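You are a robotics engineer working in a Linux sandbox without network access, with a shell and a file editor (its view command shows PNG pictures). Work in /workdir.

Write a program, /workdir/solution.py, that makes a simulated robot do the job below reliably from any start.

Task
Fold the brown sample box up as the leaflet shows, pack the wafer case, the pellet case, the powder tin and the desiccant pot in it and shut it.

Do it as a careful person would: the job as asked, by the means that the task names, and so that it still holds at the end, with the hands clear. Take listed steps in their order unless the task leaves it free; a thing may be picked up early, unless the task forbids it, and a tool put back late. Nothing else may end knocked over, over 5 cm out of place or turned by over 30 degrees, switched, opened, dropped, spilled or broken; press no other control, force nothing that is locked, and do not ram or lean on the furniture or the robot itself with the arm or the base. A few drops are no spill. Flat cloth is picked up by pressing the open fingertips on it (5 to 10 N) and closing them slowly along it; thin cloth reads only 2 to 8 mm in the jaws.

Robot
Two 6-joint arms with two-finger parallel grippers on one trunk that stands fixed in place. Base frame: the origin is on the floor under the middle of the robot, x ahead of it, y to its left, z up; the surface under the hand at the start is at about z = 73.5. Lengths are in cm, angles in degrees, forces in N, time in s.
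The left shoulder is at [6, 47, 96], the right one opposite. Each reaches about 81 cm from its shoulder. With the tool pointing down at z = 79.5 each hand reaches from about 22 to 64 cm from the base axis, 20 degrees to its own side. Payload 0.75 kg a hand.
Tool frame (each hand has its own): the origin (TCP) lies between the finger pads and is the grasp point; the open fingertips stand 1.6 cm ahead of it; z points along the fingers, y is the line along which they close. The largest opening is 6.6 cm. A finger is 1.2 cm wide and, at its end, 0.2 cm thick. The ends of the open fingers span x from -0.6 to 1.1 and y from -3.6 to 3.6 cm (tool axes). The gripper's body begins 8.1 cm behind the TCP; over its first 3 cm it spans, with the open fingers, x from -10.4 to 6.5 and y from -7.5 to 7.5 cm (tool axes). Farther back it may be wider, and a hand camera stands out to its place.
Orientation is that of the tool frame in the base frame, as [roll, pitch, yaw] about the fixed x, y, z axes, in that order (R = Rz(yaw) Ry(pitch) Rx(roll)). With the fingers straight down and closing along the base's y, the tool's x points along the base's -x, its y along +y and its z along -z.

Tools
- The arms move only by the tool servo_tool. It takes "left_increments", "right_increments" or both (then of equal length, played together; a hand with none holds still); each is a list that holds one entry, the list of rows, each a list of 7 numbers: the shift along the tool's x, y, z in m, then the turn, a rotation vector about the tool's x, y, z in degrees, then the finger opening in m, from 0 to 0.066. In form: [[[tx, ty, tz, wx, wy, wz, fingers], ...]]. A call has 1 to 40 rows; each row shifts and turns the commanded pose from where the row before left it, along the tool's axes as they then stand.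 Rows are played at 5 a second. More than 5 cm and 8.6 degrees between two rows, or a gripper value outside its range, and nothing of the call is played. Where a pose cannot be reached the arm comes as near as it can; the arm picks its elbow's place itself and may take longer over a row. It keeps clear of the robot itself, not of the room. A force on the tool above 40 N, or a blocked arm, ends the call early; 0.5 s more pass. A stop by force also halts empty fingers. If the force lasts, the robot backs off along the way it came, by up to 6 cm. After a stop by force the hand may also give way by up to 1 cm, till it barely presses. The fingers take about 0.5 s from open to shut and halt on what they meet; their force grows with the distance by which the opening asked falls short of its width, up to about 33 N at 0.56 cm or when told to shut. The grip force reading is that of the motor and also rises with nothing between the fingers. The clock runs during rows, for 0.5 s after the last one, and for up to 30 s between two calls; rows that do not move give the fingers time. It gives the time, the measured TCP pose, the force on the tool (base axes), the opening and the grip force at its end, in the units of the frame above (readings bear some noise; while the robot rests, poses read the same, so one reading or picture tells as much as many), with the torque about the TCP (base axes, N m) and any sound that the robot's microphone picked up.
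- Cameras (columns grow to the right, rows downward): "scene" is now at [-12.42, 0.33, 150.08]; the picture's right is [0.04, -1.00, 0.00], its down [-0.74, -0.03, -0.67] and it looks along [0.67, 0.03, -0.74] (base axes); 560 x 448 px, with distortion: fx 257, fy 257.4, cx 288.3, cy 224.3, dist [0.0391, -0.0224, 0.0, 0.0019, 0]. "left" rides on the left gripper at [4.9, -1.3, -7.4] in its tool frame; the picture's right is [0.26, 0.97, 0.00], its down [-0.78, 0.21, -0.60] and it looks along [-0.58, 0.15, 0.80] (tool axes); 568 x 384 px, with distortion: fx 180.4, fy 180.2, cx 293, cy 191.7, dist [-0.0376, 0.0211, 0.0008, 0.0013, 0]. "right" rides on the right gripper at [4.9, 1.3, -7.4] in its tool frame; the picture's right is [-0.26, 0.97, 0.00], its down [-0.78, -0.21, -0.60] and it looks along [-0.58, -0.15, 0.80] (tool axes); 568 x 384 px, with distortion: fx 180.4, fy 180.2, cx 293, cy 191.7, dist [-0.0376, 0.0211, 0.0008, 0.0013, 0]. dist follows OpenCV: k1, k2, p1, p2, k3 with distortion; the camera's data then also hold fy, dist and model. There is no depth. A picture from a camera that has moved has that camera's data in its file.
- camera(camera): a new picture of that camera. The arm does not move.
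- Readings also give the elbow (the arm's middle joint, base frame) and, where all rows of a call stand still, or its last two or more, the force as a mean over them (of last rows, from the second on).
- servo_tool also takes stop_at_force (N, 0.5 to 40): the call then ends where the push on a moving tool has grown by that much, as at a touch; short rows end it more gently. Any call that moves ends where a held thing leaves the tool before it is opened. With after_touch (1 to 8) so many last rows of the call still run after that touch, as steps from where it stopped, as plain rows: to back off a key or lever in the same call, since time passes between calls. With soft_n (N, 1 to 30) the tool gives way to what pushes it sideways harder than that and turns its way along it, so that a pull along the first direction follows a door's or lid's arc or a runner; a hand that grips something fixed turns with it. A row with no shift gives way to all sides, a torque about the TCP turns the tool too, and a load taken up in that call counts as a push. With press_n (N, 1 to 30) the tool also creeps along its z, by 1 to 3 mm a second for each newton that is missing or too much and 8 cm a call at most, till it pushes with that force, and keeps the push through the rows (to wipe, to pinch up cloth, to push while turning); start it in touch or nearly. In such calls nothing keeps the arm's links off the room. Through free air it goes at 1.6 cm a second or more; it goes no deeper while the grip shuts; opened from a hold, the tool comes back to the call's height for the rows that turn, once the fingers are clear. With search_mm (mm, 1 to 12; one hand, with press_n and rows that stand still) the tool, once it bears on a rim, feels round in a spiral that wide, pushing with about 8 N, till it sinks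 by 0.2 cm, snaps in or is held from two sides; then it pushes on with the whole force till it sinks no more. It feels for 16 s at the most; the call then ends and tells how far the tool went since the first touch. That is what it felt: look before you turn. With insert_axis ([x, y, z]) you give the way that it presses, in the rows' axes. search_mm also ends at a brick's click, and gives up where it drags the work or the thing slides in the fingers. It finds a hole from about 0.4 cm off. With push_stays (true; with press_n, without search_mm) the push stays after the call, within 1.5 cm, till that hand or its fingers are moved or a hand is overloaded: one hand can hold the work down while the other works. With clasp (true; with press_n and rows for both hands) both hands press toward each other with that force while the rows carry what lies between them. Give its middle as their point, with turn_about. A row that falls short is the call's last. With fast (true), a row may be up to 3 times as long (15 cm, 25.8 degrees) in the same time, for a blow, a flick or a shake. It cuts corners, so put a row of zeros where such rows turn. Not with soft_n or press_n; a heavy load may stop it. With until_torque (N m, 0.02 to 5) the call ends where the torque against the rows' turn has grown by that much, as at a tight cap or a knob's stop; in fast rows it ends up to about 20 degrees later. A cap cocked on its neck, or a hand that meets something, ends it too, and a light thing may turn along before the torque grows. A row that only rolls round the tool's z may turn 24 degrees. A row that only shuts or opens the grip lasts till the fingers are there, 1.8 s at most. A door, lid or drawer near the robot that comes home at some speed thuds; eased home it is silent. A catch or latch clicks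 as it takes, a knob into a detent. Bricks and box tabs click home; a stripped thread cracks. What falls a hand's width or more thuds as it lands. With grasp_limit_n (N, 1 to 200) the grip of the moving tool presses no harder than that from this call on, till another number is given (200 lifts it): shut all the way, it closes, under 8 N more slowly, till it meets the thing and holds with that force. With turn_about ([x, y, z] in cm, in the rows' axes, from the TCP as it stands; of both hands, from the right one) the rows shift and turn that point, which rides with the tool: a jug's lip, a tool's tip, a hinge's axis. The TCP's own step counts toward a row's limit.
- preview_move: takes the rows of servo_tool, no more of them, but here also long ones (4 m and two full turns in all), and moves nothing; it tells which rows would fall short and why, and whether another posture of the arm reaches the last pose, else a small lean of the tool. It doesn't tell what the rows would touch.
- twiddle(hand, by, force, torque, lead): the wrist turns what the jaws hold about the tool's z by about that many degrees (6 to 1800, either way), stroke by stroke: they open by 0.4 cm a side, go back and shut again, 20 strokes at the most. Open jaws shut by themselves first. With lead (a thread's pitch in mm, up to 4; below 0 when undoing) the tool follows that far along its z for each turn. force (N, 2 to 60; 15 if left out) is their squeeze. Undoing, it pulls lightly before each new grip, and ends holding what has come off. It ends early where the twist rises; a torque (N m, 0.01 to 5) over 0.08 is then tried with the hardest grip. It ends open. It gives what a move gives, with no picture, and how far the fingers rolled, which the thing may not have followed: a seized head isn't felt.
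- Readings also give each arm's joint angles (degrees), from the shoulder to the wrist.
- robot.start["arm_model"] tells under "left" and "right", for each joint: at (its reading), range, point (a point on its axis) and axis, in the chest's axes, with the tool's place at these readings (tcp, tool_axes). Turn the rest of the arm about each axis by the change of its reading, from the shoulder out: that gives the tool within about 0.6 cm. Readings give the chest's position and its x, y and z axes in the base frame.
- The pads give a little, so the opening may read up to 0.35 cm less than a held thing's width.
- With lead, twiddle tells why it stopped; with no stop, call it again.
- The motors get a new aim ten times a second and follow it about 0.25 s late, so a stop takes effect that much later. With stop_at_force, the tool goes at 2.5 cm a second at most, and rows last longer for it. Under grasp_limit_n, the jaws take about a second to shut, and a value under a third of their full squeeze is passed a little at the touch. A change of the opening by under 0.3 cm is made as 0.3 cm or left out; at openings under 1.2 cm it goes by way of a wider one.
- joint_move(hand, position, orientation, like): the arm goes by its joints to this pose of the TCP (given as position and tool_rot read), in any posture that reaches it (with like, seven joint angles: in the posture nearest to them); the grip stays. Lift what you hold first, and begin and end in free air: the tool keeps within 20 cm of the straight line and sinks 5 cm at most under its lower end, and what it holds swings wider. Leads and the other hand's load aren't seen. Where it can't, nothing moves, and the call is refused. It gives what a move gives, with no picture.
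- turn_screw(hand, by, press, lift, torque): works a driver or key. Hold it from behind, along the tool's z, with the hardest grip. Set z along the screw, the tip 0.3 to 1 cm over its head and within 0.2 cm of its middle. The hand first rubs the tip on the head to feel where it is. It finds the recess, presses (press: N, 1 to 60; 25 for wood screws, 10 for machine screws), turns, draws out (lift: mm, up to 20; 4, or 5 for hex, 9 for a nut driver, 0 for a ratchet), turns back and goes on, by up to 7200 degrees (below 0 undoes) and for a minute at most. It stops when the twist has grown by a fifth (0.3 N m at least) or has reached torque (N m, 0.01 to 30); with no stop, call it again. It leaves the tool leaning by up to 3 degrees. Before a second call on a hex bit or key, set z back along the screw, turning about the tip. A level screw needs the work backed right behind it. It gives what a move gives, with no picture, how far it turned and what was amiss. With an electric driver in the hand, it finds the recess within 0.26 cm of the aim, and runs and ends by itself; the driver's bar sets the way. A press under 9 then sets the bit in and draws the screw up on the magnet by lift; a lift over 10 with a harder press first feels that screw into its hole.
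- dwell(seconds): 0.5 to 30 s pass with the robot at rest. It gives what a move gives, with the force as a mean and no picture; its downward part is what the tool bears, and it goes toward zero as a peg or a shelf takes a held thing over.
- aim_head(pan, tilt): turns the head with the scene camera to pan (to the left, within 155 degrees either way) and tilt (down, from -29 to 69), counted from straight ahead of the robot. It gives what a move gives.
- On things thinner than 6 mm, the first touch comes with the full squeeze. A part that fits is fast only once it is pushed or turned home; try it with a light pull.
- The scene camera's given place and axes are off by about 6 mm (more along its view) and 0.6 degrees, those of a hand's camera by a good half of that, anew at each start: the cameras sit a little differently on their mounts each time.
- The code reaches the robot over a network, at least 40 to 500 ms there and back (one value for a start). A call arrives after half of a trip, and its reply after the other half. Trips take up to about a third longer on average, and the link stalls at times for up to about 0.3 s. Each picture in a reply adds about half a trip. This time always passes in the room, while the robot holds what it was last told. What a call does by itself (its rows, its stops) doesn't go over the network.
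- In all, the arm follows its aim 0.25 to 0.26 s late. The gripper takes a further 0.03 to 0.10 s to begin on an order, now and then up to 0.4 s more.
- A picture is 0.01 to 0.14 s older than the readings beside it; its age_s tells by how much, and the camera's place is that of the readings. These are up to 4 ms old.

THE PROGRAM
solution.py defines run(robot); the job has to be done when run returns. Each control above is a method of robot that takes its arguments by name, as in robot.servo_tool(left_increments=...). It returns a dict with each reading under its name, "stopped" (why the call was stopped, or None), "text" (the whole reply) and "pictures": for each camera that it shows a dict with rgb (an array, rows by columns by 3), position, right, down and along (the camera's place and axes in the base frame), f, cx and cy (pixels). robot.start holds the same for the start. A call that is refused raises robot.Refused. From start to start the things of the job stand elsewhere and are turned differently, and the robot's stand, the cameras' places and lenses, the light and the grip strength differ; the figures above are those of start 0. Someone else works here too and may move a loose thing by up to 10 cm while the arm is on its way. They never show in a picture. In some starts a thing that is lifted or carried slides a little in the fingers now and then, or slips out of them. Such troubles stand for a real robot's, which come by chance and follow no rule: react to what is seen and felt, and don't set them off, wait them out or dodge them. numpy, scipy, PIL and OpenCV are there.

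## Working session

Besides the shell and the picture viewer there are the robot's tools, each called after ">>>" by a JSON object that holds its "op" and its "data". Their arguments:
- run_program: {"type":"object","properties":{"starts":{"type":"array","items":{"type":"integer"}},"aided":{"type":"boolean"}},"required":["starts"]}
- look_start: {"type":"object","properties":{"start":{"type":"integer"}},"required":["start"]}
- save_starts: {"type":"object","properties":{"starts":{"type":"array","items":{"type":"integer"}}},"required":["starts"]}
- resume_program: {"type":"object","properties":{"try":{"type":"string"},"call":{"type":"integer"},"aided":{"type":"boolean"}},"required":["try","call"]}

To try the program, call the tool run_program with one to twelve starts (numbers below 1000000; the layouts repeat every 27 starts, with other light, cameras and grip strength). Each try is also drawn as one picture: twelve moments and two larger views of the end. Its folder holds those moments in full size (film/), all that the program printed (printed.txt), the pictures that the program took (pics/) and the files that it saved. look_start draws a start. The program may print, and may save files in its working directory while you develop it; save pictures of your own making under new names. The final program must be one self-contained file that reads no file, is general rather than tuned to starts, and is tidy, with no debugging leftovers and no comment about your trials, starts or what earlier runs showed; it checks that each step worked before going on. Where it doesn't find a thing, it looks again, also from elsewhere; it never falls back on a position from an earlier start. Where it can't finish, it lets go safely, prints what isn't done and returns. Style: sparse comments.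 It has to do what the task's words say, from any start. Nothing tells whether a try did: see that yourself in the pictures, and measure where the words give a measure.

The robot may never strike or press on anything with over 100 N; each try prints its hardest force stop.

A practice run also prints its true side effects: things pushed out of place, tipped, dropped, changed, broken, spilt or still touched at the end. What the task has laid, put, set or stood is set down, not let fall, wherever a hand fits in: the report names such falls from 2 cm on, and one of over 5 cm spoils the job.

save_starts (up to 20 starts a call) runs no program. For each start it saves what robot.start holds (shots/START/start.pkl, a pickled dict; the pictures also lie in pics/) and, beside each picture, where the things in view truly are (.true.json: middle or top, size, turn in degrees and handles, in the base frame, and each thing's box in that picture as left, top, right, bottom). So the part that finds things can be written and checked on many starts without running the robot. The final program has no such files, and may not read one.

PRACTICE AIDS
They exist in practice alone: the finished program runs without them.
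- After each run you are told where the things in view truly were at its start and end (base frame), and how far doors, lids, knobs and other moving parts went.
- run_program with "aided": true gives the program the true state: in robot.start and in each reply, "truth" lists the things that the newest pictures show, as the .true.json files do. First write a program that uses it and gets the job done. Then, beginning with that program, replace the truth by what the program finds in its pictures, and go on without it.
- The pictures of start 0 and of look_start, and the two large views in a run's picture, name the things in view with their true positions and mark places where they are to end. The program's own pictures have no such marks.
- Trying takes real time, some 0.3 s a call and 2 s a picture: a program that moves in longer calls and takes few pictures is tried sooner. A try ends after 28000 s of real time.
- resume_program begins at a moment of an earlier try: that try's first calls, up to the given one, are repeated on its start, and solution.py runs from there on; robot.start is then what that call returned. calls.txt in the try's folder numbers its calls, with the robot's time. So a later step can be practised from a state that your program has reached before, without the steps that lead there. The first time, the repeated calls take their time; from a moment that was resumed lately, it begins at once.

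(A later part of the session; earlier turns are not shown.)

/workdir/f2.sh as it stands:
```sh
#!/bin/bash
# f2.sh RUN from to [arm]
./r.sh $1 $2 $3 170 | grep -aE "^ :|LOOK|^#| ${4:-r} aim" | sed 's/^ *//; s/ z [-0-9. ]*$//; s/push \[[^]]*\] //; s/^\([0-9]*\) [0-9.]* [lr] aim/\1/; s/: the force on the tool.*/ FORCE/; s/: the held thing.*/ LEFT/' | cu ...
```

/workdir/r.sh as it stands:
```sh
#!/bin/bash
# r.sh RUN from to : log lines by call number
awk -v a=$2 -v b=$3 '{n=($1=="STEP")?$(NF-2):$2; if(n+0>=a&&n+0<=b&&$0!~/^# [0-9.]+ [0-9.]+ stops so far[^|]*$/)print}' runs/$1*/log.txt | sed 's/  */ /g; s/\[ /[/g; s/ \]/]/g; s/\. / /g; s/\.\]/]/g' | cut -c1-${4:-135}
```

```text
truly, at the end (base frame, cm): brown sample box middle [46.1, 1.4, 73.6], turned 2.0 degrees; wafer case middle [53.9, 34.7, 74.4], turned 31.0 degrees; brown sample box inside top [46.1, 1.6, 73.8], turned 2.0 degrees; pellet case middle [52.8, 45.8, 74.4], turned 144.0 degrees; powder tin middle [34.3, -30.0, 74.5], turned 116.0 degrees; desiccant pot middle [42.7, -35.4, 74.5], turned 146.0 degrees; brown sample box lid flap middle [45.2, 30.1, 73.7], turned to 0.2 degrees (shut 90.0, open 0.0); brown sample box left lid wing middle [36.0, 21.0, 73.7], turned to 0.8 degrees (shut 90.0, open 0.0); brown sample box lid middle [45.5, 21.0, 73.6], turned to -0.0 degrees (shut 90.0, open 0.0); brown sample box right lid wing middle [55.0, 21.6, 73.7], turned to 0.2 degrees (shut 90.0, open 0.0); column lid middle [56.1, 74.5, 74.5], turned 180.0 degrees; brown sample box left back ear middle [39.9, 8.8, 76.5], turned to 85.0 degrees (shut 90.0, open 0.0); brown sample box wall top middle [46.4, -9.1, 77.9], turned to 38.9 degrees (shut 90.0, open 0.0)
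truly, parts that move: brown sample box lid turns from 90 (shut) to 0 (open) degrees: -0 at the start, -0.2 to 0.1 on the way, -0 at the end; brown sample box right lid wing turns from 90 (shut) to 0 (open) degrees: 0 at the start, 0 to 0.2 on the way, 0.2 at the end; brown sample box back wall turns from 90 (shut) to 0 (open) degrees: -0 at the start, -0.1 to 0.6 on the way, -0 at the end; brown sample box right back ear turns from 90 (shut) to 0 (open) degrees: 0 at the start, -21.1 to 156.1 on the way, 80.5 at the end; brown sample box lid flap turns from 90 (shut) to 0 (open) degrees: 0 at the start, 0 to 0.3 on the way, 0.2 at the end; brown sample box left lid wing turns from 90 (shut) to 0 (open) degrees: 0 at the start, 0 to 0.8 on the way, 0.8 at the end; brown sample box left back ear turns from 90 (shut) to 0 (open) degrees: 0 at the start, -30.7 to 166.3 on the way, 85 at the end; brown sample box right side turns from 90 (shut) to 0 (open) degrees: -0 at the start, -0 to 144.9 on the way, 76 at the end
Trying again: the fingers missed the powder tin
Trying again: stopped in row 2 (right hand): the force on the tool passed its limit at 40 N (the readings are from after the stop); the commanded pose is now the measured one
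Trying again: stopped in row 2 (right hand): the force on the tool passed its limit at 40 N (the readings are from after the stop); the commanded pose is now the measured one
Trying again: stopped in row 2 (right hand): the force on the tool passed its limit at 40 N (the readings are from after the stop); the commanded pose is now the measured one
Trying again: stopped in row 2 (right hand): the force on the tool passed its limit at 40 N (the readings are from after the stop); the commanded pose is now the measured one
Trying again: stopped in row 2 (right hand): the force on the tool passed its limit at 40 N (the readings are from after the stop); the commanded pose is now the measured one
Not done: lock the front wall; fold the far wing up; fold the near wing up; fold the flap up; square the back ears; pack the wafer case; pack the pellet case; pack the powder tin; pack the desiccant pot; raise the back wall; shut the lid

start 118: the program ran to its end; ended at 946 s after 487 calls; force stops 0; side effects: none; picture: runs/045_start118/film.png
truly, at the start (base frame, cm): brown sample box middle [48.3, -6.6, 73.6], turned 1.0 degrees; wafer case middle [42.9, 32.0, 74.4], turned -160.0 degrees; brown sample box inside top [48.3, -6.5, 73.8], turned 1.0 degrees; pellet case middle [57.0, 41.1, 74.4], turned -23.0 degrees; powder tin middle [52.6, -29.8, 74.5], turned -125.0 degrees; desiccant pot middle [44.6, -43.2, 74.5], turned -157.0 degrees; brown sample box left side middle [37.7, -6.9, 73.6], turned to -0.0 degrees (shut 90.0, open 0.0); brown sample box left front ear middle [38.0, -17.1, 73.6], turned to -0.0 degrees (shut 90.0, open 0.0); brown sample box left lid wing middle [38.3, 13.1, 73.6], turned to 0.0 degrees (shut 90.0, open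 0.0); brown sample box left back ear middle [37.5, 3.1, 73.6], turned to 0.0 degrees (shut 90.0, open 0.0); brown sample box lid middle [47.8, 13.0, 73.6], turned to 0.0 degrees (shut 90.0, open 0.0); brown sample box front wall middle [48.5, -16.7, 73.6], turned to -0.0 degrees (shut 90.0, open 0.0); brown sample box back wall middle [48.1, 3.4, 73.6], turned to -0.0 degrees (shut 90.0, open 0.0); brown sample box wall top middle [48.6, -19.5, 73.6], turned to -0.0 degrees (shut 90.0, open 0.0); brown sample box inner wall middle [48.7, -22.2, 73.6], turned to 0.0 degrees (shut 90.0, open 0.0); brown sample box lid flap middle [47.6, 22.1, 73.6], turned to 0.0 degrees (shut 90.0, open 0.0)
truly, at the end (base frame, cm): brown sample box middle [42.1, -4.1, 73.6], turned 0.0 degrees; column lid middle [56.1, 64.5, 74.5], turned 180.0 degrees; relief valve middle [63.0, 56.5, 75.5], turned 180.0 degrees; brown sample box wall top middle [42.1, -11.5, 78.4], turned to 92.7 degrees (shut 90.0, open 0.0); brown sample box front wall middle [42.1, -11.8, 76.1], turned to 89.4 degrees (shut 90.0, open 0.0); brown sample box inner wall middle [42.1, -11.1, 76.1], turned to 86.5 degrees (shut 90.0, open 0.0); column lid middle [64.3, 64.5, 74.5], turned 180.0 degrees
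truly, parts that move: brown sample box left side turns from 90 (shut) to 0 (open) degrees: -0 at the start, -0 to 148.7 on the way, 89.9 at the end; brown sample box left front ear turns from 90 (shut) to 0 (open) degrees: -0 at the start, -30.9 to 153.5 on the way, 90 at the end; brown sample box left lid wing turns from 90 (shut) to 0 (open) degrees: 0 at the start, 0 to 172 on the way, 89.6 at the end; brown sample box left back ear turns from 90 (shut) to 0 (open) degrees: 0 at the start, -30.9 to 169.6 on the way, 89.4 at the end; brown sample box lid turns from 90 (shut) to 0 (open) degrees: 0 at the start, -1.5 to 95.2 on the way, 95 at the end; brown sample box front wall turns from 90 (shut) to 0 (open) degrees: -0 at the start, -0.2 to 91 on the way, 89.4 at the end; brown sample box back wall turns from 90 (shut) to 0 (open) degrees: -0 at the start, -0.2 to 90.5 on the way, 87.5 at the end; brown sample box wall top turns from 90 (shut) to 0 (open) degrees: -0 at the start, -0 to 92.9 on the way, 92.7 at the end
The box is folded, packed and shut.

start 119: the program ran to its end; ended at 803 s after 424 calls; force stops 0; side effects: none; picture: runs/045_start119/film.png
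truly, at the start (base frame, cm): brown sample box middle [45.1, -9.3, 73.6], turned -2.0 degrees; wafer case middle [35.2, 41.3, 74.4], turned 36.0 degrees; brown sample box inside top [45.1, -9.1, 73.8], turned -2.0 degrees; pellet case middle [49.4, 34.8, 74.4], turned 140.0 degrees; powder tin middle [42.1, -32.2, 74.5], turned 43.0 degrees; desiccant pot middle [63.4, -41.9, 74.5], turned -135.0 degrees; brown sample box left front ear middle [34.2, -19.2, 73.6], turned to -0.0 degrees (shut 90.0, open 0.0); brown sample box front wall middle [44.8, -19.4, 73.6], turned to -0.0 degrees (shut 90.0, open 0.0); brown sample box wall top middle [44.7, -22.1, 73.6], turned to -0.0 degrees (shut 90.0, open 0.0); brown sample box inner wall middle [44.6, -24.8, 73.6], turned to 0.0 degrees (shut 90.0, open 0.0); brown sample box left side middle [34.5, -9.0, 73.6], turned to -0.0 degrees (shut 90.0, open 0.0); brown sample box left lid wing middle [36.1, 10.9, 73.6], turned to 0.0 degrees (shut 90.0, open 0.0); brown sample box left back ear middle [34.8, 1.0, 73.6], turned to 0.0 degrees (shut 90.0, open 0.0); brown sample box right front ear middle [55.3, -19.8, 73.6], turned to -0.0 degrees (shut 90.0, open 0.0); brown sample box lid middle [45.6, 10.3, 73.6], turned to 0.0 degrees (shut 90.0, open 0.0); brown sample box lid flap middle [45.9, 19.4, 73.6], turned to 0.0 degrees (shut 90.0, open 0.0)
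truly, at the end (base frame, cm): brown sample box middle [43.0, -4.8, 73.6], turned 2.0 degrees; brown sample box inside top [43.0, -4.6, 73.8], turned 2.0 degrees; column lid middle [56.1, 59.5, 74.5], turned 180.0 degrees; relief valve middle [63.0, 51.5, 75.5], turned 180.0 degrees; brass nut middle [59.0, 67.0, 74.3], turned 180.0 degrees; brown sample box wall top middle [43.2, -12.2, 78.4], turned to 91.3 degrees (shut 90.0, open 0.0); column lid middle [64.3, 59.5, 74.5], turned 180.0 degrees; brown sample box front wall middle [43.3, -12.5, 76.1], turned to 89.4 degrees (shut 90.0, open 0.0); brown sample box inner wall middle [43.2, -11.8, 76.1], turned to 87.9 degrees (shut 90.0, open 0.0); brown sample box lid flap middle [43.2, -11.3, 76.2], turned to 85.8 degrees (shut 90.0, open 0.0); pressure gauge middle [71.0, 51.5, 75.3], turned 180.0 degrees
truly, parts that move: brown sample box left front ear turns from 90 (shut) to 0 (open) degrees: -0 at the start, -27 to 157.7 on the way, 90 at the end; brown sample box front wall turns from 90 (shut) to 0 (open) degrees: -0 at the start, -0.2 to 91 on the way, 89.4 at the end; brown sample box wall top turns from 90 (shut) to 0 (open) degrees: -0 at the start, -0 to 91.9 on the way, 91.3 at the end; brown sample box inner wall turns from 90 (shut) to 0 (open) degrees: 0 at the start, -1.4 to 106.1 on the way, 87.9 at the end; brown sample box left side turns from 90 (shut) to 0 (open) degrees: -0 at the start, -0 to 147.2 on the way, 89.4 at the end; brown sample box left lid wing turns from 90 (shut) to 0 (open) degrees: 0 at the start, 0 to 172 on the way, 88.7 at the end; brown sample box left back ear turns from 90 (shut) to 0 (open) degrees: 0 at the start, -26.9 to 166.6 on the way, 89.4 at the end; brown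 sample box right front ear turns from 90 (shut) to 0 (open) degrees: -0 at the start, -23.1 to 152.9 on the way, 89.6 at the end
The box is folded, packed and shut.

start 121: the program ran to its end; ended at 833 s after 419 calls; force stops 0; side effects: none; picture: runs/045_start121/film.png
truly, at the start (base frame, cm): brown sample box middle [46.6, -7.5, 73.6], turned -7.0 degrees; wafer case middle [46.3, 40.3, 74.4], turned 0.0 degrees; brown sample box inside top [46.6, -7.4, 73.8], turned -7.0 degrees; pellet case middle [43.0, 28.5, 74.4], turned -108.0 degrees; powder tin middle [54.2, -33.8, 74.5], turned -36.0 degrees; desiccant pot middle [36.8, -27.8, 74.5], turned -119.0 degrees; brown sample box left front ear middle [34.9, -16.4, 73.6], turned to -0.0 degrees (shut 90.0, open 0.0); brown sample box left side middle [36.1, -6.2, 73.6], turned to -0.0 degrees (shut 90.0, open 0.0); brown sample box front wall middle [45.4, -17.5, 73.6], turned to -0.0 degrees (shut 90.0, open 0.0); brown sample box wall top middle [45.0, -20.2, 73.6], turned to -0.0 degrees (shut 90.0, open 0.0); brown sample box inner wall middle [44.7, -22.9, 73.6], turned to 0.0 degrees (shut 90.0, open 0.0); brown sample box left back ear middle [37.4, 3.7, 73.6], turned to 0.0 degrees (shut 90.0, open 0.0); brown sample box left lid wing middle [39.6, 13.4, 73.6], turned to 0.0 degrees (shut 90.0, open 0.0); brown sample box back wall middle [47.8, 2.5, 73.6], turned to -0.0 degrees (shut 90.0, open 0.0); brown sample box right front ear middle [55.8, -19.0, 73.6], turned to -0.0 degrees (shut 90.0, open 0.0); brown sample box right side middle [57.1, -8.8, 73.6], turned to -0.0 degrees (shut 90.0, open 0.0)
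truly, at the end (base frame, cm): brown sample box middle [42.1, -5.3, 73.6], turned 0.0 degrees; brown sample box inside top [42.1, -5.1, 73.8], turned 0.0 degrees; column lid middle [56.1, 59.5, 74.5], turned 180.0 degrees; relief valve middle [63.0, 51.5, 75.5], turned 180.0 degrees; brass nut middle [59.0, 67.0, 74.3], turned 180.0 degrees; brown sample box wall top middle [42.1, -12.7, 78.4], turned to 92.1 degrees (shut 90.0, open 0.0); column lid middle [64.3, 59.5, 74.5], turned 180.0 degrees; brown sample box front wall middle [42.1, -13.0, 76.1], turned to 89.4 degrees (shut 90.0, open 0.0); brown sample box inner wall middle [42.1, -12.3, 76.1], turned to 87.1 degrees (shut 90.0, open 0.0); brown sample box lid flap middle [42.1, -11.8, 76.4], turned to 86.6 degrees (shut 90.0, open 0.0); pressure gauge middle [71.0, 51.5, 75.3], turned 180.0 degrees
truly, parts that move: brown sample box left front ear turns from 90 (shut) to 0 (open) degrees: -0 at the start, -31.8 to 154.5 on the way, 90 at the end; brown sample box left side turns from 90 (shut) to 0 (open) degrees: -0 at the start, -0 to 148.9 on the way, 89.6 at the end; brown sample box front wall turns from 90 (shut) to 0 (open) degrees: -0 at the start, -0.2 to 90.9 on the way, 89.4 at the end; brown sample box wall top turns from 90 (shut) to 0 (open) degrees: -0 at the start, -0 to 92.1 on the way, 92.1 at the end; brown sample box inner wall turns from 90 (shut) to 0 (open) degrees: 0 at the start, 0 to 108.7 on the way, 87.1 at the end; brown sample box left back ear turns from 90 (shut) to 0 (open) degrees: 0 at the start, -31.8 to 168.1 on the way, 89.4 at the end; brown sample box left lid wing turns from 90 (shut) to 0 (open) degrees: 0 at the start, 0 to 172 on the way, 90 at the end; brown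 sample box back wall turns from 90 (shut) to 0 (open) degrees: -0 at the start, -0.2 to 90.5 on the way, 87.4 at the end
The box is folded, packed and shut.

start 122: the program ran to its end; ended at 988 s after 406 calls; force stops 0; side effects: none; picture: runs/045_start122/film.png
truly, at the start (base frame, cm): brown sample box middle [47.2, 0.2, 73.6], turned 5.0 degrees; wafer case middle [34.0, 34.9, 74.4], turned 141.0 degrees; brown sample box inside top [47.2, 0.3, 73.8], turned 5.0 degrees; pellet case middle [52.4, 37.3, 74.4], turned -24.0 degrees; powder tin middle [31.5, 0.9, 74.5], turned -61.0 degrees; desiccant pot middle [62.3, -30.2, 74.5], turned -5.0 degrees; brown sample box left lid wing middle [36.0, 19.2, 73.6], turned to 0.0 degrees (shut 90.0, open 0.0); brown sample box lid middle [45.5, 19.7, 73.6], turned to 0.0 degrees (shut 90.0, open 0.0); brown sample box left back ear middle [35.8, 9.3, 73.6], turned to 0.0 degrees (shut 90.0, open 0.0); brown sample box back wall middle [46.3, 10.2, 73.6], turned to -0.0 degrees (shut 90.0, open 0.0); brown sample box lid flap middle [44.8, 28.8, 73.6], turned to 0.0 degrees (shut 90.0, open 0.0); brown sample box right lid wing middle [55.0, 20.8, 73.6], turned to 0.0 degrees (shut 90.0, open 0.0); brown sample box left side middle [36.6, -0.7, 73.6], turned to -0.0 degrees (shut 90.0, open 0.0); brown sample box right back ear middle [56.8, 11.0, 73.6], turned to 0.0 degrees (shut 90.0, open 0.0); brown sample box left front ear middle [37.5, -10.9, 73.6], turned to -0.0 degrees (shut 90.0, open 0.0); brown sample box right side middle [57.7, 1.0, 73.6], turned to -0.0 degrees (shut 90.0, open 0.0)
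truly, at the end (base frame, cm): brown sample box middle [43.3, -4.5, 73.6], turned 2.0 degrees; brown sample box inside top [43.3, -4.4, 73.8], turned 2.0 degrees; column lid middle [56.1, 69.5, 74.5], turned -180.0 degrees; relief valve middle [63.0, 61.5, 75.5], turned -180.0 degrees; brown sample box wall top middle [43.6, -11.9, 78.5], turned to 90.5 degrees (shut 90.0, open 0.0); brown sample box front wall middle [43.6, -12.2, 76.1], turned to 89.4 degrees (shut 90.0, open 0.0); brown sample box inner wall middle [43.6, -11.5, 76.1], turned to 88.7 degrees (shut 90.0, open 0.0); brown sample box lid flap middle [43.5, -11.1, 76.2], turned to 86.0 degrees (shut 90.0, open 0.0)
truly, parts that move: brown sample box left lid wing turns from 90 (shut) to 0 (open) degrees: 0 at the start, 0 to 172 on the way, 91.5 at the end; brown sample box lid turns from 90 (shut) to 0 (open) degrees: 0 at the start, -0.1 to 93.7 on the way, 93.7 at the end; brown sample box left back ear turns from 90 (shut) to 0 (open) degrees: 0 at the start, -29.7 to 167.1 on the way, 89.4 at the end; brown sample box back wall turns from 90 (shut) to 0 (open) degrees: -0 at the start, -0.2 to 90.5 on the way, 87.4 at the end; brown sample box lid flap turns from 90 (shut) to 0 (open) degrees: 0 at the start, 0 to 107.2 on the way, 86 at the end; brown sample box right lid wing turns from 90 (shut) to 0 (open) degrees: 0 at the start, 0 to 172 on the way, 91.3 at the end; brown sample box left side turns from 90 (shut) to 0 (open) degrees: -0 at the start, -0.1 to 148.4 on the way, 89.4 at the end; brown sample box right back ear turns from 90 (shut) to 0 (open) degrees: 0 at the start, -21.8 to 162.6 on the way, 89.4 at the end
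Trying again: the fingers missed the wafer case
The box is folded, packed and shut.

start 123: the program ran to its end; ended at 609 s after 305 calls; force stops 5, the hardest at 41 N; side effects: none; picture: runs/045_start123/film.png
truly, at the start (base frame, cm): brown sample box middle [40.6, 3.1, 73.6], turned 9.0 degrees; wafer case middle [54.0, 37.8, 74.4], turned 139.0 degrees; brown sample box inside top [40.5, 3.2, 73.8], turned 9.0 degrees; pellet case middle [41.7, 45.6, 74.4], turned 145.0 degrees; powder tin middle [70.8, -23.5, 74.5], turned 25.0 degrees; desiccant pot middle [34.7, -21.2, 74.5], turned -125.0 degrees; brown sample box left front ear middle [31.8, -8.7, 73.6], turned to -0.0 degrees (shut 90.0, open 0.0); brown sample box front wall middle [42.2, -6.9, 73.6], turned to -0.0 degrees (shut 90.0, open 0.0); brown sample box lid middle [37.4, 22.4, 73.6], turned to 0.0 degrees (shut 90.0, open 0.0); brown sample box wall top middle [42.6, -9.6, 73.6], turned to -0.0 degrees (shut 90.0, open 0.0); brown sample box left side middle [30.1, 1.4, 73.6], turned to 0.0 degrees (shut 90.0, open 0.0); brown sample box back wall middle [38.9, 13.0, 73.6], turned to -0.0 degrees (shut 90.0, open 0.0); brown sample box inner wall middle [43.1, -12.2, 73.6], turned to 0.0 degrees (shut 90.0, open 0.0); brown sample box left lid wing middle [27.9, 21.2, 73.6], turned to 0.0 degrees (shut 90.0, open 0.0); brown sample box right lid wing middle [46.8, 24.3, 73.6], turned to 0.0 degrees (shut 90.0, open 0.0); brown sample box left back ear middle [28.5, 11.3, 73.6], turned to 0.0 degrees (shut 90.0, open 0.0)
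truly, at the end (base frame, cm): brown sample box middle [45.7, 2.3, 73.6], turned 4.0 degrees; wafer case middle [54.0, 37.8, 74.4], turned 139.0 degrees; brown sample box inside top [45.7, 2.4, 73.8], turned 4.0 degrees; pellet case middle [41.7, 45.6, 74.4], turned 145.0 degrees; powder tin middle [70.8, -23.5, 74.5], turned 25.0 degrees; desiccant pot middle [38.0, -33.9, 74.5], turned -145.0 degrees; brown sample box lid flap middle [43.8, 30.9, 73.7], turned to 0.1 degrees (shut 90.0, open 0.0); brown sample box left lid wing middle [34.9, 21.5, 73.7], turned to 1.3 degrees (shut 90.0, open 0.0); brown sample box lid middle [44.4, 21.8, 73.7], turned to -0.0 degrees (shut 90.0, open 0.0); column lid middle [56.1, 69.5, 74.5], turned -180.0 degrees; brown sample box right lid wing middle [53.9, 22.8, 73.7], turned to 0.1 degrees (shut 90.0, open 0.0); relief valve middle [63.0, 61.5, 75.5], turned -180.0 degrees; brown sample box left back ear middle [39.2, 9.4, 76.6], turned to 83.9 degrees (shut 90.0, open 0.0); brown sample box back wall middle [45.1, 12.3, 73.7], turned to 0.0 degrees (shut 90.0, open 0.0)
truly, parts that move: brown sample box left front ear turns from 90 (shut) to 0 (open) degrees: -0 at the start, -29.1 to 155.9 on the way, 89 at the end; brown sample box front wall turns from 90 (shut) to 0 (open) degrees: -0 at the start, -0.2 to 92.4 on the way, 53.3 at the end; brown sample box lid turns from 90 (shut) to 0 (open) degrees: 0 at the start, -0.3 to 0.1 on the way, -0 at the end; brown sample box wall top turns from 90 (shut) to 0 (open) degrees: -0 at the start, -0 to 86.9 on the way, 32.8 at the end; brown sample box left side turns from 90 (shut) to 0 (open) degrees: 0 at the start, 0 to 148.2 on the way, 76.7 at the end; brown sample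 box back wall turns from 90 (shut) to 0 (open) degrees: -0 at the start, -0.1 to 1.6 on the way, 0 at the end; brown sample box inner wall turns from 90 (shut) to 0 (open) degrees: 0 at the start, 0 to 116.6 on the way, 68 at the end; brown sample box left lid wing turns from 90 (shut) to 0 (open) degrees: 0 at the start, 0 to 1.3 on the way, 1.3 at the end
Trying again: stopped in row 2 (right hand): the force on the tool passed its limit at 41 N (the readings are from after the stop); the commanded pose is now the measured one
Trying again: stopped in row 2 (right hand): the force on the tool passed its limit at 40 N (the readings are from after the stop); the commanded pose is now the measured one
Trying again: stopped in row 2 (right hand): the force on the tool passed its limit at 40 N (the readings are from after the stop); the commanded pose is now the measured one
Trying again: stopped in row 2 (right hand): the force on the tool passed its limit at 40 N (the readings are from after the stop); the commanded pose is now the measured one
Trying again: stopped in row 2 (right hand): the force on the tool passed its limit at 40 N (the readings are from after the stop); the commanded pose is now the measured one
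Not done: lock the front wall; fold the far wing up; fold the near wing up; fold the flap up; square the back ears; pack the wafer case; pack the pellet case; pack the powder tin; pack the desiccant pot; raise the back wall; shut the lid
```

```bash
cd /workdir; for s in 117 123; do echo "== $s"; n=$(grep -a "^STEP lock_front" runs/045_start$s*/log.txt | head -1 | awk '{print $4}'); m=$(grep -a "^STEP lock_front" runs/045_start$s*/log.txt | sed -n 2p | awk '{print $4}'); ./f2.sh 045_start$s $((m-30)) $((m+12)) r; done
```

```text
== 117
184 [3.5 -3.02 8.07] err [-0.16 0.19 0.14] F [-8 -6 8] gap 6.59 0.1 => front=91 top=35 inner=24 fFE=100
185 [3.5 -2.65 6.59] err [-0.13 0.15 -0.08] F [-2 1 7] gap 6.54 0.1 => front=88 top=80 fS=90
186 [3.5 -18 10] err [0.17 0.04 0.32] F [7 2 -3] gap 6.59 0.1 => front=48 top=40 inner=10 fS=76 fFE=81
LOOK 189 3 0.86 [41.6 -6.3 -6.3] d [-0.1 -0.3 -0.3] front=47/48 top=45/40 inner=23/10 nS=70/91 fS=78/76
190 [3.5 -19 7] err [0.31 0.05 0.43] F [1 -0 3] gap 6.59 0.0
191 [3.5 -6.77 5.28] err [0.29 -0.01 0.24] F [-6 -5 4] gap 6.02 0.5 => front=84 top=56 inner=14 fFE=98
192 [3.5 -6.58 3.84] err [0.28 -0.11 0.1] F [-5 -3 5] gap 6.04 0.7 => top=80 inner=21 fS=87 fFE=102
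193 [3.5 -6.8 3.07] err [0.34 0.04 0.55] F [-6 -2 10] gap 5.09 1.8 => front=78 inner=37 fS=92 fFE=98
194 [3.5 -6.68 2.25] err [0.36 0.01 0.96] F [-10 -3 14] gap 3.29 2.5 => front=86 top=47 inner=84
# 195 412.9 stopped in row 1 (right hand) LEFT
# 195 forces [array([-3., 4., 25]), array([-10., -3., 14])] -> [array([-3., 3., 1]), array([2., 2., 1])]
195 [3.5 -6.5 0.9] err [0.36 -0 1.77] F [2 2 1] gap 3.29 2.4 => top=51
# 196 414.3 stopped in row 2 (right hand) LEFT
# 196 forces [array([-3., 3., 1]), array([2., 2., 1])] -> [array([-1., 2., 2]), array([7., 6., -0])]
196 [3.5 -6.5 0.9] err [0.75 -0.03 1.49] F [7 6 -0] gap 2.62 1.5 => top=70 inner=80 fS=87 fFE=90
# 197 forces [array([-1., 2., 2]), array([7., 6., -0])] -> [array([-5., 10., 19]), array([-8., -10., 0])]
197 [3.5 -6.5 0.9] err [0.8 0.03 1.49] F [-8 -10 0] gap 2.7 3.2 => front=89
198 [3.5 -7.33 1.7] err [0.8 0.11 1.08] F [9 4 -10] gap 0.84 23.6 => top=72 inner=108
199 [3.5 -7.33 0.8] err [0.88 0.05 1.54] F [-0 -4 25] gap 0.86 23.5
200 [3.5 -7.33 1.7] err [0.77 -0.01 0.99] F [4 -1 -8] gap 0.84 23.5
201 [3.5 -7.33 0.8] err [0.8 -0.02 1.49] F [0 -3 27] gap 0.86 23.7
202 [3.5 -7.33 1.7] err [0.79 -0.03 0.99] F [3 -1 -8] gap 0.86 23.6
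203 [3.5 -7.33 0.8] err [0.85 0.04 1.58] F [2 -1 27] gap 0.86 23.7
204 [3.5 -7.33 1.7] err [0.73 0.05 1.08] F [2 -2 -9] gap 0.86 23.4
205 [3.5 -7.33 0.8] err [0.88 0.06 1.54] F [3 -1 24] gap 0.86 24.0
206 [3.5 -7.33 8] err [0.14 0.32 1.09] F [-1 0 -5] gap 3.0 0.0 => front=51 top=42 inner=62 fS=76 fFE=81
207 [-0.29 -12 12] err [0.25 0.37 1.51] F [7 4 -1] gap 3.0 0.0 => nS=78 nFE=80
209 [-0.29 -12 12] err [0.05 0.34 1.46] F [6 3 -2] gap 3.0 0.1
LOOK 214 3 0.94 [41.8 -6.5 -5.5] d [-0.2 -0.4 -0.5] front=52/51 top=45/42 inner=60/62 nS=78/78 nFE=85/80 fS=78/76
215 [3.5 -19 10] err [-0.2 -0.1 -0.18] F [2 0 2] gap 3.0 0.0 => nS=75 => nS=91 nFE=88
218 [3.5 -19 7] err [-0.01 -0.13 -0.15] F [2 0 3] gap 3.0 0.2
219 [3.5 -5.4 5.19] err [0.2 -0.56 -0.52] F [-7 -6 3] gap 6.02 0.7 => front=81 top=35 inner=56 fFE=101
220 [3.5 -5.69 4.01] err [0.33 -0.06 0.24] F [-5 -5 7] gap 5.05 2.3 => front=90 fFE=112
221 [3.5 -5.84 2.93] err [0.38 0.16 1.24] F [-12 -11 21] gap 4.39 4.0 => front=92 inner=58 nFE=145 fS=83 fFE=116
222 [3.5 -6.25 2] err [0.52 0.65 2.29] F [-18 -15 31] gap 3.9 23.6 => top=26 inner=74
# 223 470.7 stopped in row 2 (right hand) FORCE
# 223 forces [array([-2., 4., 22]), array([-18., -15., 31])] -> [array([-2., 2., 5]), array([8., 4., 0])]
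223 [3.5 -6.5 0.9] err [0.8 0.97 3.65] F [8 4 0] gap 3.99 2.8 => top=30 fFE=113
# 224 forces [array([-2., 2., 5]), array([8., 4., 0])] -> [array([6., -7., -4]), array([1., 1., -4])]
224 [4.14 -6.81 11.43] err [-0.26 0.11 -0.05] F [1 1 -4] gap 5.45 0.1 => front=52 top=38 inner=62 nS=78 nFE=81 fS=76 fFE=81
225 [-5.9 -41.3 22.5] err [-0.17 0.12 0.17] F [6 1 1] gap 6.55 0.1
== 123
: 166 nS=91 nFE=89
167 [3.5 -3.02 8.07] err [-0.05 0.1 -0.12] F [-7 -8 8] gap 6.6 0.2 => front=91 top=46 inner=16 nFE=100 fFE=105
168 [3.5 -2.65 6.59] err [-0.01 0.07 0.03] F [0 -1 14] gap 6.5 0.1 => top=86 nFE=96 fS=92 fFE=109
169 [3.5 -18 10] err [0.11 0.22 -0.12] F [7 2 -4] gap 6.6 0.1 => front=49 top=43 inner=7 nFE=88 fS=75 fFE=80
LOOK 172 3 0.85 [42.2 -5.9 -6.2] d [0.6 -0 -0.2] front=48/49 top=44/43 inner=22/7 nS=81/91 fS=78/75
173 [3.5 -19 7] err [0.17 0.11 -0] F [-0 0 2] gap 6.6 0.1
174 [3.5 -6.77 5.28] err [0.24 0.15 -0.13] F [-5 -4 3] gap 6.04 0.1 => front=89 top=58 inner=9 fFE=106
175 [3.5 -6.58 3.84] err [0.27 0.01 -0.12] F [-4 -3 6] gap 6.07 1.5 => top=83 inner=14 fS=90 fFE=110
176 [3.5 -6.8 3.07] err [0.32 0.3 0.75] F [-9 -5 19] gap 5.02 0.4 => front=86 top=87 inner=20 fFE=105
177 [3.5 -6.68 2.25] err [0.38 0.35 1.1] F [-10 -4 21] gap 3.3 3.6 => front=90 top=52 inner=74
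# 178 346.9 stopped in row 2 (right hand) LEFT
# 178 forces [array([-4., 6., 24]), array([-10., -4., 21])] -> [array([1., -1., 1]), array([6., 6., -1])]
178 [3.5 -6.5 0.9] err [0.36 -0.13 0.19] F [6 6 -1] gap 2.64 1.8 => top=82 fFE=90
# 179 forces [array([1., -1., 1]), array([6., 6., -1])] -> [array([-3., 4., 16]), array([7., 3., -2])]
179 [3.5 -6.5 0.9] err [0.39 -0.1 0.24] F [7 3 -2] gap 2.71 3.1
180 [3.5 -7.33 1.7] err [0.31 -0.03 0.43] F [4 0 -9] gap 0.82 21.1 => top=70 inner=110
181 [3.5 -7.33 0.8] err [0.38 -0.1 0.44] F [3 -1 19] gap 0.86 20.2
182 [3.5 -7.33 1.7] err [0.48 0.19 0.57] F [8 2 -10] gap 0.86 21.0
183 [3.5 -7.33 0.8] err [0.46 -0.09 0.4] F [-3 -7 19] gap 0.86 20.7
184 [3.5 -7.33 1.7] err [0.41 -0.01 0.35] F [2 -1 -9] gap 0.82 20.5
185 [3.5 -7.33 0.8] err [0.39 -0.08 0.45] F [2 -3 18] gap 0.86 20.6
186 [3.5 -7.33 1.7] err [0.35 -0.02 0.3] F [4 -0 -11] gap 0.82 21.5
187 [3.5 -7.33 0.8] err [0.37 -0.14 0.45] F [3 -2 20] gap 0.86 20.4
188 [3.5 -7.33 8] err [-0.08 0.38 0.95] F [1 1 -4] gap 3.0 0.0 => front=51 top=44 inner=64 fS=80 fFE=82
189 [-0.95 -12 12] err [0.11 0.35 1.09] F [7 3 -1] gap 3.0 0.0 => nS=79 nFE=80
191 [-0.95 -12 12] err [0.01 0.32 1.1] F [5 3 -2] gap 3.0 0.0
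LOOK 196 3 0.95 [42.3 -6 -5.5] d [0.5 0 -0.5] front=52/51 top=46/44 inner=60/63 nS=79/79 nFE=85/80 fS=81/79
197 [3.5 -19 10] err [-0.16 -0.1 -0.19] F [1 0 1] gap 3.0 0.0 => nS=75 fS=76 => inner=61 nS=91 nFE=88
200 [3.5 -19 7] err [-0.07 -0.19 -0.42] F [0 -0 3] gap 3.0 0.0
201 [3.5 -5.4 5.19] err [0.23 -0.4 -0.45] F [-6 -7 4] gap 6.04 1.1 => front=82 top=36 inner=56 fFE=108
202 [3.5 -5.69 4.01] err [0.35 0.07 0.22] F [-4 -6 8] gap 5.08 2.5 => front=90 fS=79 fFE=114
203 [3.5 -5.84 2.93] err [0.4 0.26 1.18] F [-11 -11 22] gap 4.52 7.5 => inner=60 nFE=148 fS=83 fFE=117
204 [3.5 -6.25 2] err [0.59 0.8 2.41] F [-14 -15 33] gap 4.03 25.3 => top=26 inner=72 nFE=153
# 205 399.4 stopped in row 2 (right hand) FORCE
# 205 forces [array([-4., 5., 24]), array([-14., -15., 33])] -> [array([-0., -0., -1]), array([6., 5., 3])]
205 [3.5 -6.5 0.9] err [0.91 1.37 3.71] F [6 5 3] gap 4.12 2.7 => top=39 inner=61 nFE=101 fS=86
# 206 forces [array([-0., -0., -1]), array([6., 5., 3])] -> [array([4., -7., -4]), array([2., 2., -5])]
206 [4.19 -6.2 11.53] err [-0.01 0.12 0.16] F [2 2 -5] gap 5.61 0.1 => front=53 nS=77 nFE=85 fS=75 fFE=80
207 [-6.37 -41.81 22.5] err [-0.23 0.07 0.17] F [4 0 -0] gap 6.6 0.0
```

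```bash
cd /workdir && for s in 109 110 111 113 114 116 118 119 121 122; do echo "== $s"; m=$(grep -a "^STEP fold_wing 1" runs/045_start$s*/log.txt | head -1 | awk '{print $5}'); ./f2.sh 045_start$s $((m-19)) $((m-6)) r | grep -aE "^[0-9]+ \[(3.5 -6.[5-8]|3.5 -7.33 [01])|^#.*(LEFT|click|FORCE)" | grep -av "3.[0-9]*\] err" | sed 's/ err \[[^ ]* [^ ]* / dz /; s/F \[[^ ]* [^ ]* /Fz /; s/\[3.5 [^ ]* /h/; s/\]//g' | cut -c1-100; grep -ac "^STEP lock_front" runs/045_start$s*/log.txt; done
```

```text
== 109
197 h5.28 dz -0.47 Fz 4 gap 6.04 0.1 => front=91 top=58 inner=14 fS=80 fFE=107
200 h2.25 dz -0.59 Fz 4 gap 3.23 0.9 => inner=56
201 h0.9 dz 0.02 Fz 7 gap 2.74 4.1
202 h1.7 dz -0.59 Fz -7 gap 0.82 21.1 => top=72 inner=108
# 203 444.0 heard: click, click
203 h0.8 dz 0.13 Fz 28 gap 0.86 21.8 => top=80 inner=100
1
== 110
200 h5.28 dz -0.17 Fz 4 gap 6.03 0.1 => front=89 top=60 inner=7 fFE=106
203 h2.25 dz 0.95 Fz 15 gap 3.39 11.2 => front=89 top=44 inner=84
204 h0.9 dz 2 Fz 24 gap 3.02 12.8 => top=38 inner=98 nFE=98 fFE=100
205 h1.7 dz 0.24 Fz -3 gap 1.16 14.5 => top=70 inner=104 nFE=90 fFE=90
# 206 435.5 heard: click, click
206 h0.8 dz -0.03 Fz 19 gap 0.93 13.6 => top=82 inner=98
1
== 111
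217 h5.28 dz 0.14 Fz 4 gap 5.99 0.4 => front=85 top=62 fFE=101
220 h2.25 dz 0.95 Fz 16 gap 3.33 4.4 => front=87 top=47 inner=82
221 h0.9 dz 1.82 Fz 24 gap 2.92 11.7 => front=91 top=38 inner=100 nFE=97
222 h1.7 dz -0.18 Fz -8 gap 0.85 23.5 => top=73 inner=107 nFE=90 fFE=90
# 223 489.9 heard: click, click
223 h0.8 dz -0.24 Fz 17 gap 0.89 12.5 => top=81 inner=100
1
== 113
204 h0.9 dz -0.3 Fz 4 gap 2.9 0.3
205 h1.7 dz -0.99 Fz -8 gap 0.84 23.3 => top=78 nS=92
206 h0.8 dz -0.63 Fz 22 gap 0.88 15.0
207 h1.7 dz -1.04 Fz -9 gap 0.84 23.6
208 h0.8 dz -0.59 Fz 21 gap 0.88 15.0
209 h1.7 dz -1.08 Fz -10 gap 0.84 24.0
210 h0.8 dz -0.63 Fz 21 gap 0.88 14.9
211 h1.7 dz -1.08 Fz -9 gap 0.84 23.6
# 212 394.6 heard: click, click
212 h0.8 dz -0.59 Fz 21 gap 0.88 15.3
2
== 114
199 h5.28 dz -0.07 Fz 4 gap 5.97 0.1 => front=87 top=64 inner=4 fFE=105
202 h2.25 dz 1.33 Fz 21 gap 3.55 10.4 => front=87 top=44 inner=77
203 h0.9 dz 2.4 Fz 28 gap 3.18 18.9 => front=91 top=31 inner=94 nFE=102
204 h1.7 dz 1.5 Fz 7 gap 0.83 30.9 => top=67 inner=112 nFE=90 fFE=90
# 205 426.4 heard: click, click
205 h0.8 dz -0.68 Fz 14 gap 0.9 10.6 => top=84 inner=96
1
== 116
249 h5.28 dz -0.1 Fz 5 gap 6.01 0.0 => front=84 top=61 inner=12 fFE=101
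252 h2.25 dz 0.94 Fz 16 gap 3.35 4.6 => front=88 top=42 inner=87
253 h0.9 dz 1.67 Fz 23 gap 3.13 13.3 => front=91 top=35 inner=101 nFE=98
254 h1.7 dz -0.18 Fz -7 gap 0.83 26.0 => top=70 inner=110 nFE=90 fFE=90
255 h0.8 dz -0.41 Fz 17 gap 0.9 14.6 => top=76 inner=104
256 h1.7 dz -0.63 Fz -7 gap 0.83 26.5
257 h0.8 dz -0.5 Fz 19 gap 0.86 14.4 => top=80 inner=101
# 258 495.6 heard: click, click
258 h1.7 dz -0.63 Fz -8 gap 0.83 26.1
259 h0.8 dz -0.46 Fz 19 gap 0.86 13.6
1
== 118
192 h0.9 dz -0.4 Fz 4 gap 2.94 1.4
193 h1.7 dz -0.95 Fz -8 gap 0.84 21.6
194 h0.8 dz -0.64 Fz 26 gap 0.88 14.0
195 h1.7 dz -1.04 Fz -10 gap 0.84 21.8
196 h0.8 dz -0.64 Fz 24 gap 0.86 13.6
197 h1.7 dz -1.09 Fz -8 gap 0.84 22.1
198 h0.8 dz -0.64 Fz 26 gap 0.86 13.4
199 h1.7 dz -1.04 Fz -8 gap 0.84 22.0
200 h0.8 dz -0.68 Fz 24 gap 0.86 13.6
# 202 400.4 heard: click, click
2
== 119
177 h5.28 dz -0.06 Fz 3 gap 5.98 0.3 => front=89 top=61 fFE=108
180 h2.25 dz 1.26 Fz 19 gap 3.71 11.4 => front=88 top=56 inner=65
181 h0.9 dz 2.33 Fz 28 gap 3.2 22.6 => front=91 top=36 inner=93 nFE=100 fFE=103
182 h1.7 dz 1.33 Fz 2 gap 1.09 23.8 => top=70 inner=102 nFE=90 fFE=91
183 h0.8 dz 0.79 Fz 26 gap 1.29 14.8
184 h1.7 dz -0.15 Fz -7 gap 0.85 22.7 => top=74 inner=106
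# 185 337.6 heard: click, click
185 h0.8 dz 0.39 Fz 24 gap 0.88 15.5 => top=80 inner=100
1
== 121
199 h0.9 dz -0.33 Fz 3 gap 2.92 0.0
200 h1.7 dz -0.93 Fz -9 gap 0.85 22.4 => nS=92
201 h0.8 dz -0.6 Fz 25 gap 0.88 14.2
202 h1.7 dz -1.06 Fz -10 gap 0.85 22.1
203 h0.8 dz -0.6 Fz 23 gap 0.88 13.6
204 h1.7 dz -1.02 Fz -9 gap 0.85 21.6
205 h0.8 dz -0.65 Fz 24 gap 0.88 13.3
206 h1.7 dz -0.84 Fz -10 gap 0.85 22.1
207 h0.8 dz -0.65 Fz 22 gap 0.88 13.5
# 209 416.3 heard: click, click
2
== 122
161 h5.28 dz 0.07 Fz 4 gap 6.02 0.3 => front=82 top=64 fFE=97
# 164 396.4 stopped in row 2 (right hand) LEFT
164 h2.25 dz -0.35 Fz 1 gap 3.2 0.8 => front=88 top=71 inner=86 fS=89 fFE=89
# 165 397.9 stopped in row 1 (right hand) LEFT
165 h2.25 dz -0.35 Fz 1 gap 3.2 0.7
166 h2.25 dz -0.3 Fz -2 gap 3.2 1.0 => inner=82
167 h0.9 dz 1.3 Fz 5 gap 2.68 3.0 => front=90 inner=78 fFE=92
168 h1.7 dz 0.67 Fz -8 gap 0.84 28.7 => inner=108 fFE=90
# 169 407.2 heard: click, click
169 h0.8 dz 0.29 Fz 13 gap 0.9 11.3 => top=81 inner=100
1
```

```bash
cd /workdir && for s in 113 118 121; do echo "== $s"; m=$(grep -a "^STEP lock_front" runs/045_start$s*/log.txt | sed -n 2p | awk '{print $4}'); ./f2.sh 045_start$s $((m-21)) $((m+22)) r | grep -aE "^[0-9]+ \[([13].5 -6.[5-8]|[13].5 -7.[13])|^#.*(LEFT|click|FORCE)|LOOK" | grep -av "3.[0-9]*\] err" | sed 's/ err \[[^ ]* / d /; s/F \[[^ ]* /F /; s/\[[13].5 [^ ]* /h/; s/\]//g' | cut -c1-100 | awk '!/h1.7|h0.8/ || /=>/ || NR<12'; done
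```

```text
== 113
# 179 329.3 stopped in row 2 (right hand) LEFT
179 h2.25 d -0.51 -0.2 F 4 1 gap 3.18 0.3 => front=88 top=74 inner=78 fFE=89
180 h2.25 d -0.79 -0.34 F 8 -2 gap 3.22 1.3 => inner=80
# 181 332.0 stopped in row 2 (right hand) LEFT
181 h0.9 d -0.22 1.11 F 3 2 gap 2.69 2.3 => inner=74 fS=88
182 h0.9 d -0.2 1.11 F -8 4 gap 2.69 2.4
183 h1.7 d -0.09 0.59 F 1 -7 gap 1.26 14.3 => inner=100
184 h0.8 d -0.17 0.22 F 1 16 gap 1.05 13.3 => top=70 inner=108
185 h1.7 d -0.21 0.09 F -2 -11 gap 0.84 23.9
186 h0.8 d -0.26 0.09 F -1 18 gap 0.88 14.8 => top=75
187 h1.7 d -0.03 0.23 F 3 -10 gap 0.84 23.8 => inner=105
LOOK 199 3 0.96 [42.3 -5.6 -3.9 d [-0.1 -0.1 -0.9 front=89/90 top=88/77 inner=92/102 nS=90/91 nFE=85
204 h0.9 d 0.04 -0.3 F -8 4 gap 2.9 0.3
205 h1.7 d -0.15 -0.99 F 2 -8 gap 0.84 23.3 => top=78 nS=92
# 212 394.6 heard: click, click
214 h5 d -0.12 0.06 F 3 30 gap 4.9 0.0 => front=90 top=86 inner=93
LOOK 220 3 0.97 [43 -5.6 -2.9 d [-0.1 -0 -0.9 front=89/89 top=88/86 inner=92/93 nS=92/91 nFE=85/90 f
== 118
LOOK 166 3 0.85 [42 -5.7 -5.6 d [0.7 -0.1 -0.6 front=49/49 top=44/42 inner=22/8 nS=74/91 fS=76/74
168 h5.28 d 0.05 -0.16 F -4 4 gap 6.05 0.1 => front=88 top=58 inner=11 fFE=106
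171 h2.25 d 0.48 1.07 F -4 19 gap 3.49 6.7 => front=89 top=42 inner=83 fS=92
172 h0.9 d 0.67 2.25 F -12 27 gap 3.23 12.2 => top=35 inner=94 nFE=100
173 h1.7 d 0.37 0.98 F -3 2 gap 1.07 22.1 => top=69 inner=104 nFE=90 fS=88 fFE=91
174 h0.8 d 0.08 -0.6 F -2 16 gap 0.88 12.5 => top=76
175 h1.7 d 0.06 -0.73 F 5 -10 gap 0.84 22.0
176 h0.8 d -0.04 -0.59 F 1 20 gap 0.88 13.5
177 h1.7 d -0.03 -0.82 F 0 -9 gap 0.84 21.7
178 h0.8 d -0.14 -0.63 F -1 20 gap 0.88 13.3
179 h1.7 d -0.06 -0.81 F 0 -10 gap 0.84 22.5
LOOK 187 3 0.96 [42.1 -5.7 -5.7 d [0.7 -0.1 -0.7 front=89/90 top=88/76 inner=92/103 nS=92/91 fS=89/8
192 h0.9 d 0.09 -0.4 F -6 4 gap 2.94 1.4
# 202 400.4 heard: click, click
202 h5 d 0.16 0.04 F 1 33 gap 4.94 0.1 => top=87 inner=92
LOOK 208 3 0.96 [42.1 -5.8 -5.2 d [0.7 -0.1 -0.2 front=89/89 top=88/87 inner=92/92 nS=85/91 fS=89/89
== 121
LOOK 173 3 0.83 [42.1 -5.3 -6.3 d [0.1 0.5 -0.3 front=48/48 top=44/42 inner=22/11 nS=74/91 fS=76/75
175 h5.28 d -0.09 -0.02 F -3 4 gap 5.98 0.6 => front=83 top=58 inner=15 fFE=101
178 h2.25 d 0.26 1.2 F -2 18 gap 3.47 5.4 => front=86 top=38 inner=88
179 h0.9 d 0.4 1.89 F -11 23 gap 3.16 12.9 => front=91 top=32 inner=103 nFE=98
180 h1.7 d -0.09 0.45 F -0 -5 gap 0.85 21.4 => top=72 inner=109 nFE=90 fS=88 fFE=90
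181 h0.8 d -0.17 -0.59 F 2 14 gap 0.88 12.4 => top=79 inner=102
182 h1.7 d -0.1 -0.45 F 2 -6 gap 0.85 21.9
183 h0.8 d -0.35 -0.58 F -5 18 gap 0.88 13.8
184 h1.7 d -0.25 -0.54 F 1 -6 gap 0.85 22.3
185 h0.8 d -0.41 -0.58 F -4 19 gap 0.88 13.9
186 h1.7 d -0.17 -0.5 F 1 -10 gap 0.85 22.2
LOOK 194 3 0.96 [42 -5.5 -7.1 d [-0 0.5 -0.1 front=89/90 top=88/78 inner=92/102 nS=85/91 nFE=84/90 f
199 h0.9 d 0.12 -0.33 F -5 3 gap 2.92 0.0
200 h1.7 d -0.14 -0.93 F 1 -9 gap 0.85 22.4 => nS=92
# 209 416.3 heard: click, click
209 h5 d -0.21 -0.03 F -3 27 gap 4.96 0.1 => top=86 inner=93
LOOK 215 3 0.96 [42 -5.7 -7.1 d [0.1 0.5 -0.1 front=88/89 top=88/86 inner=92/93 nS=90/91 nFE=84/90 f
```

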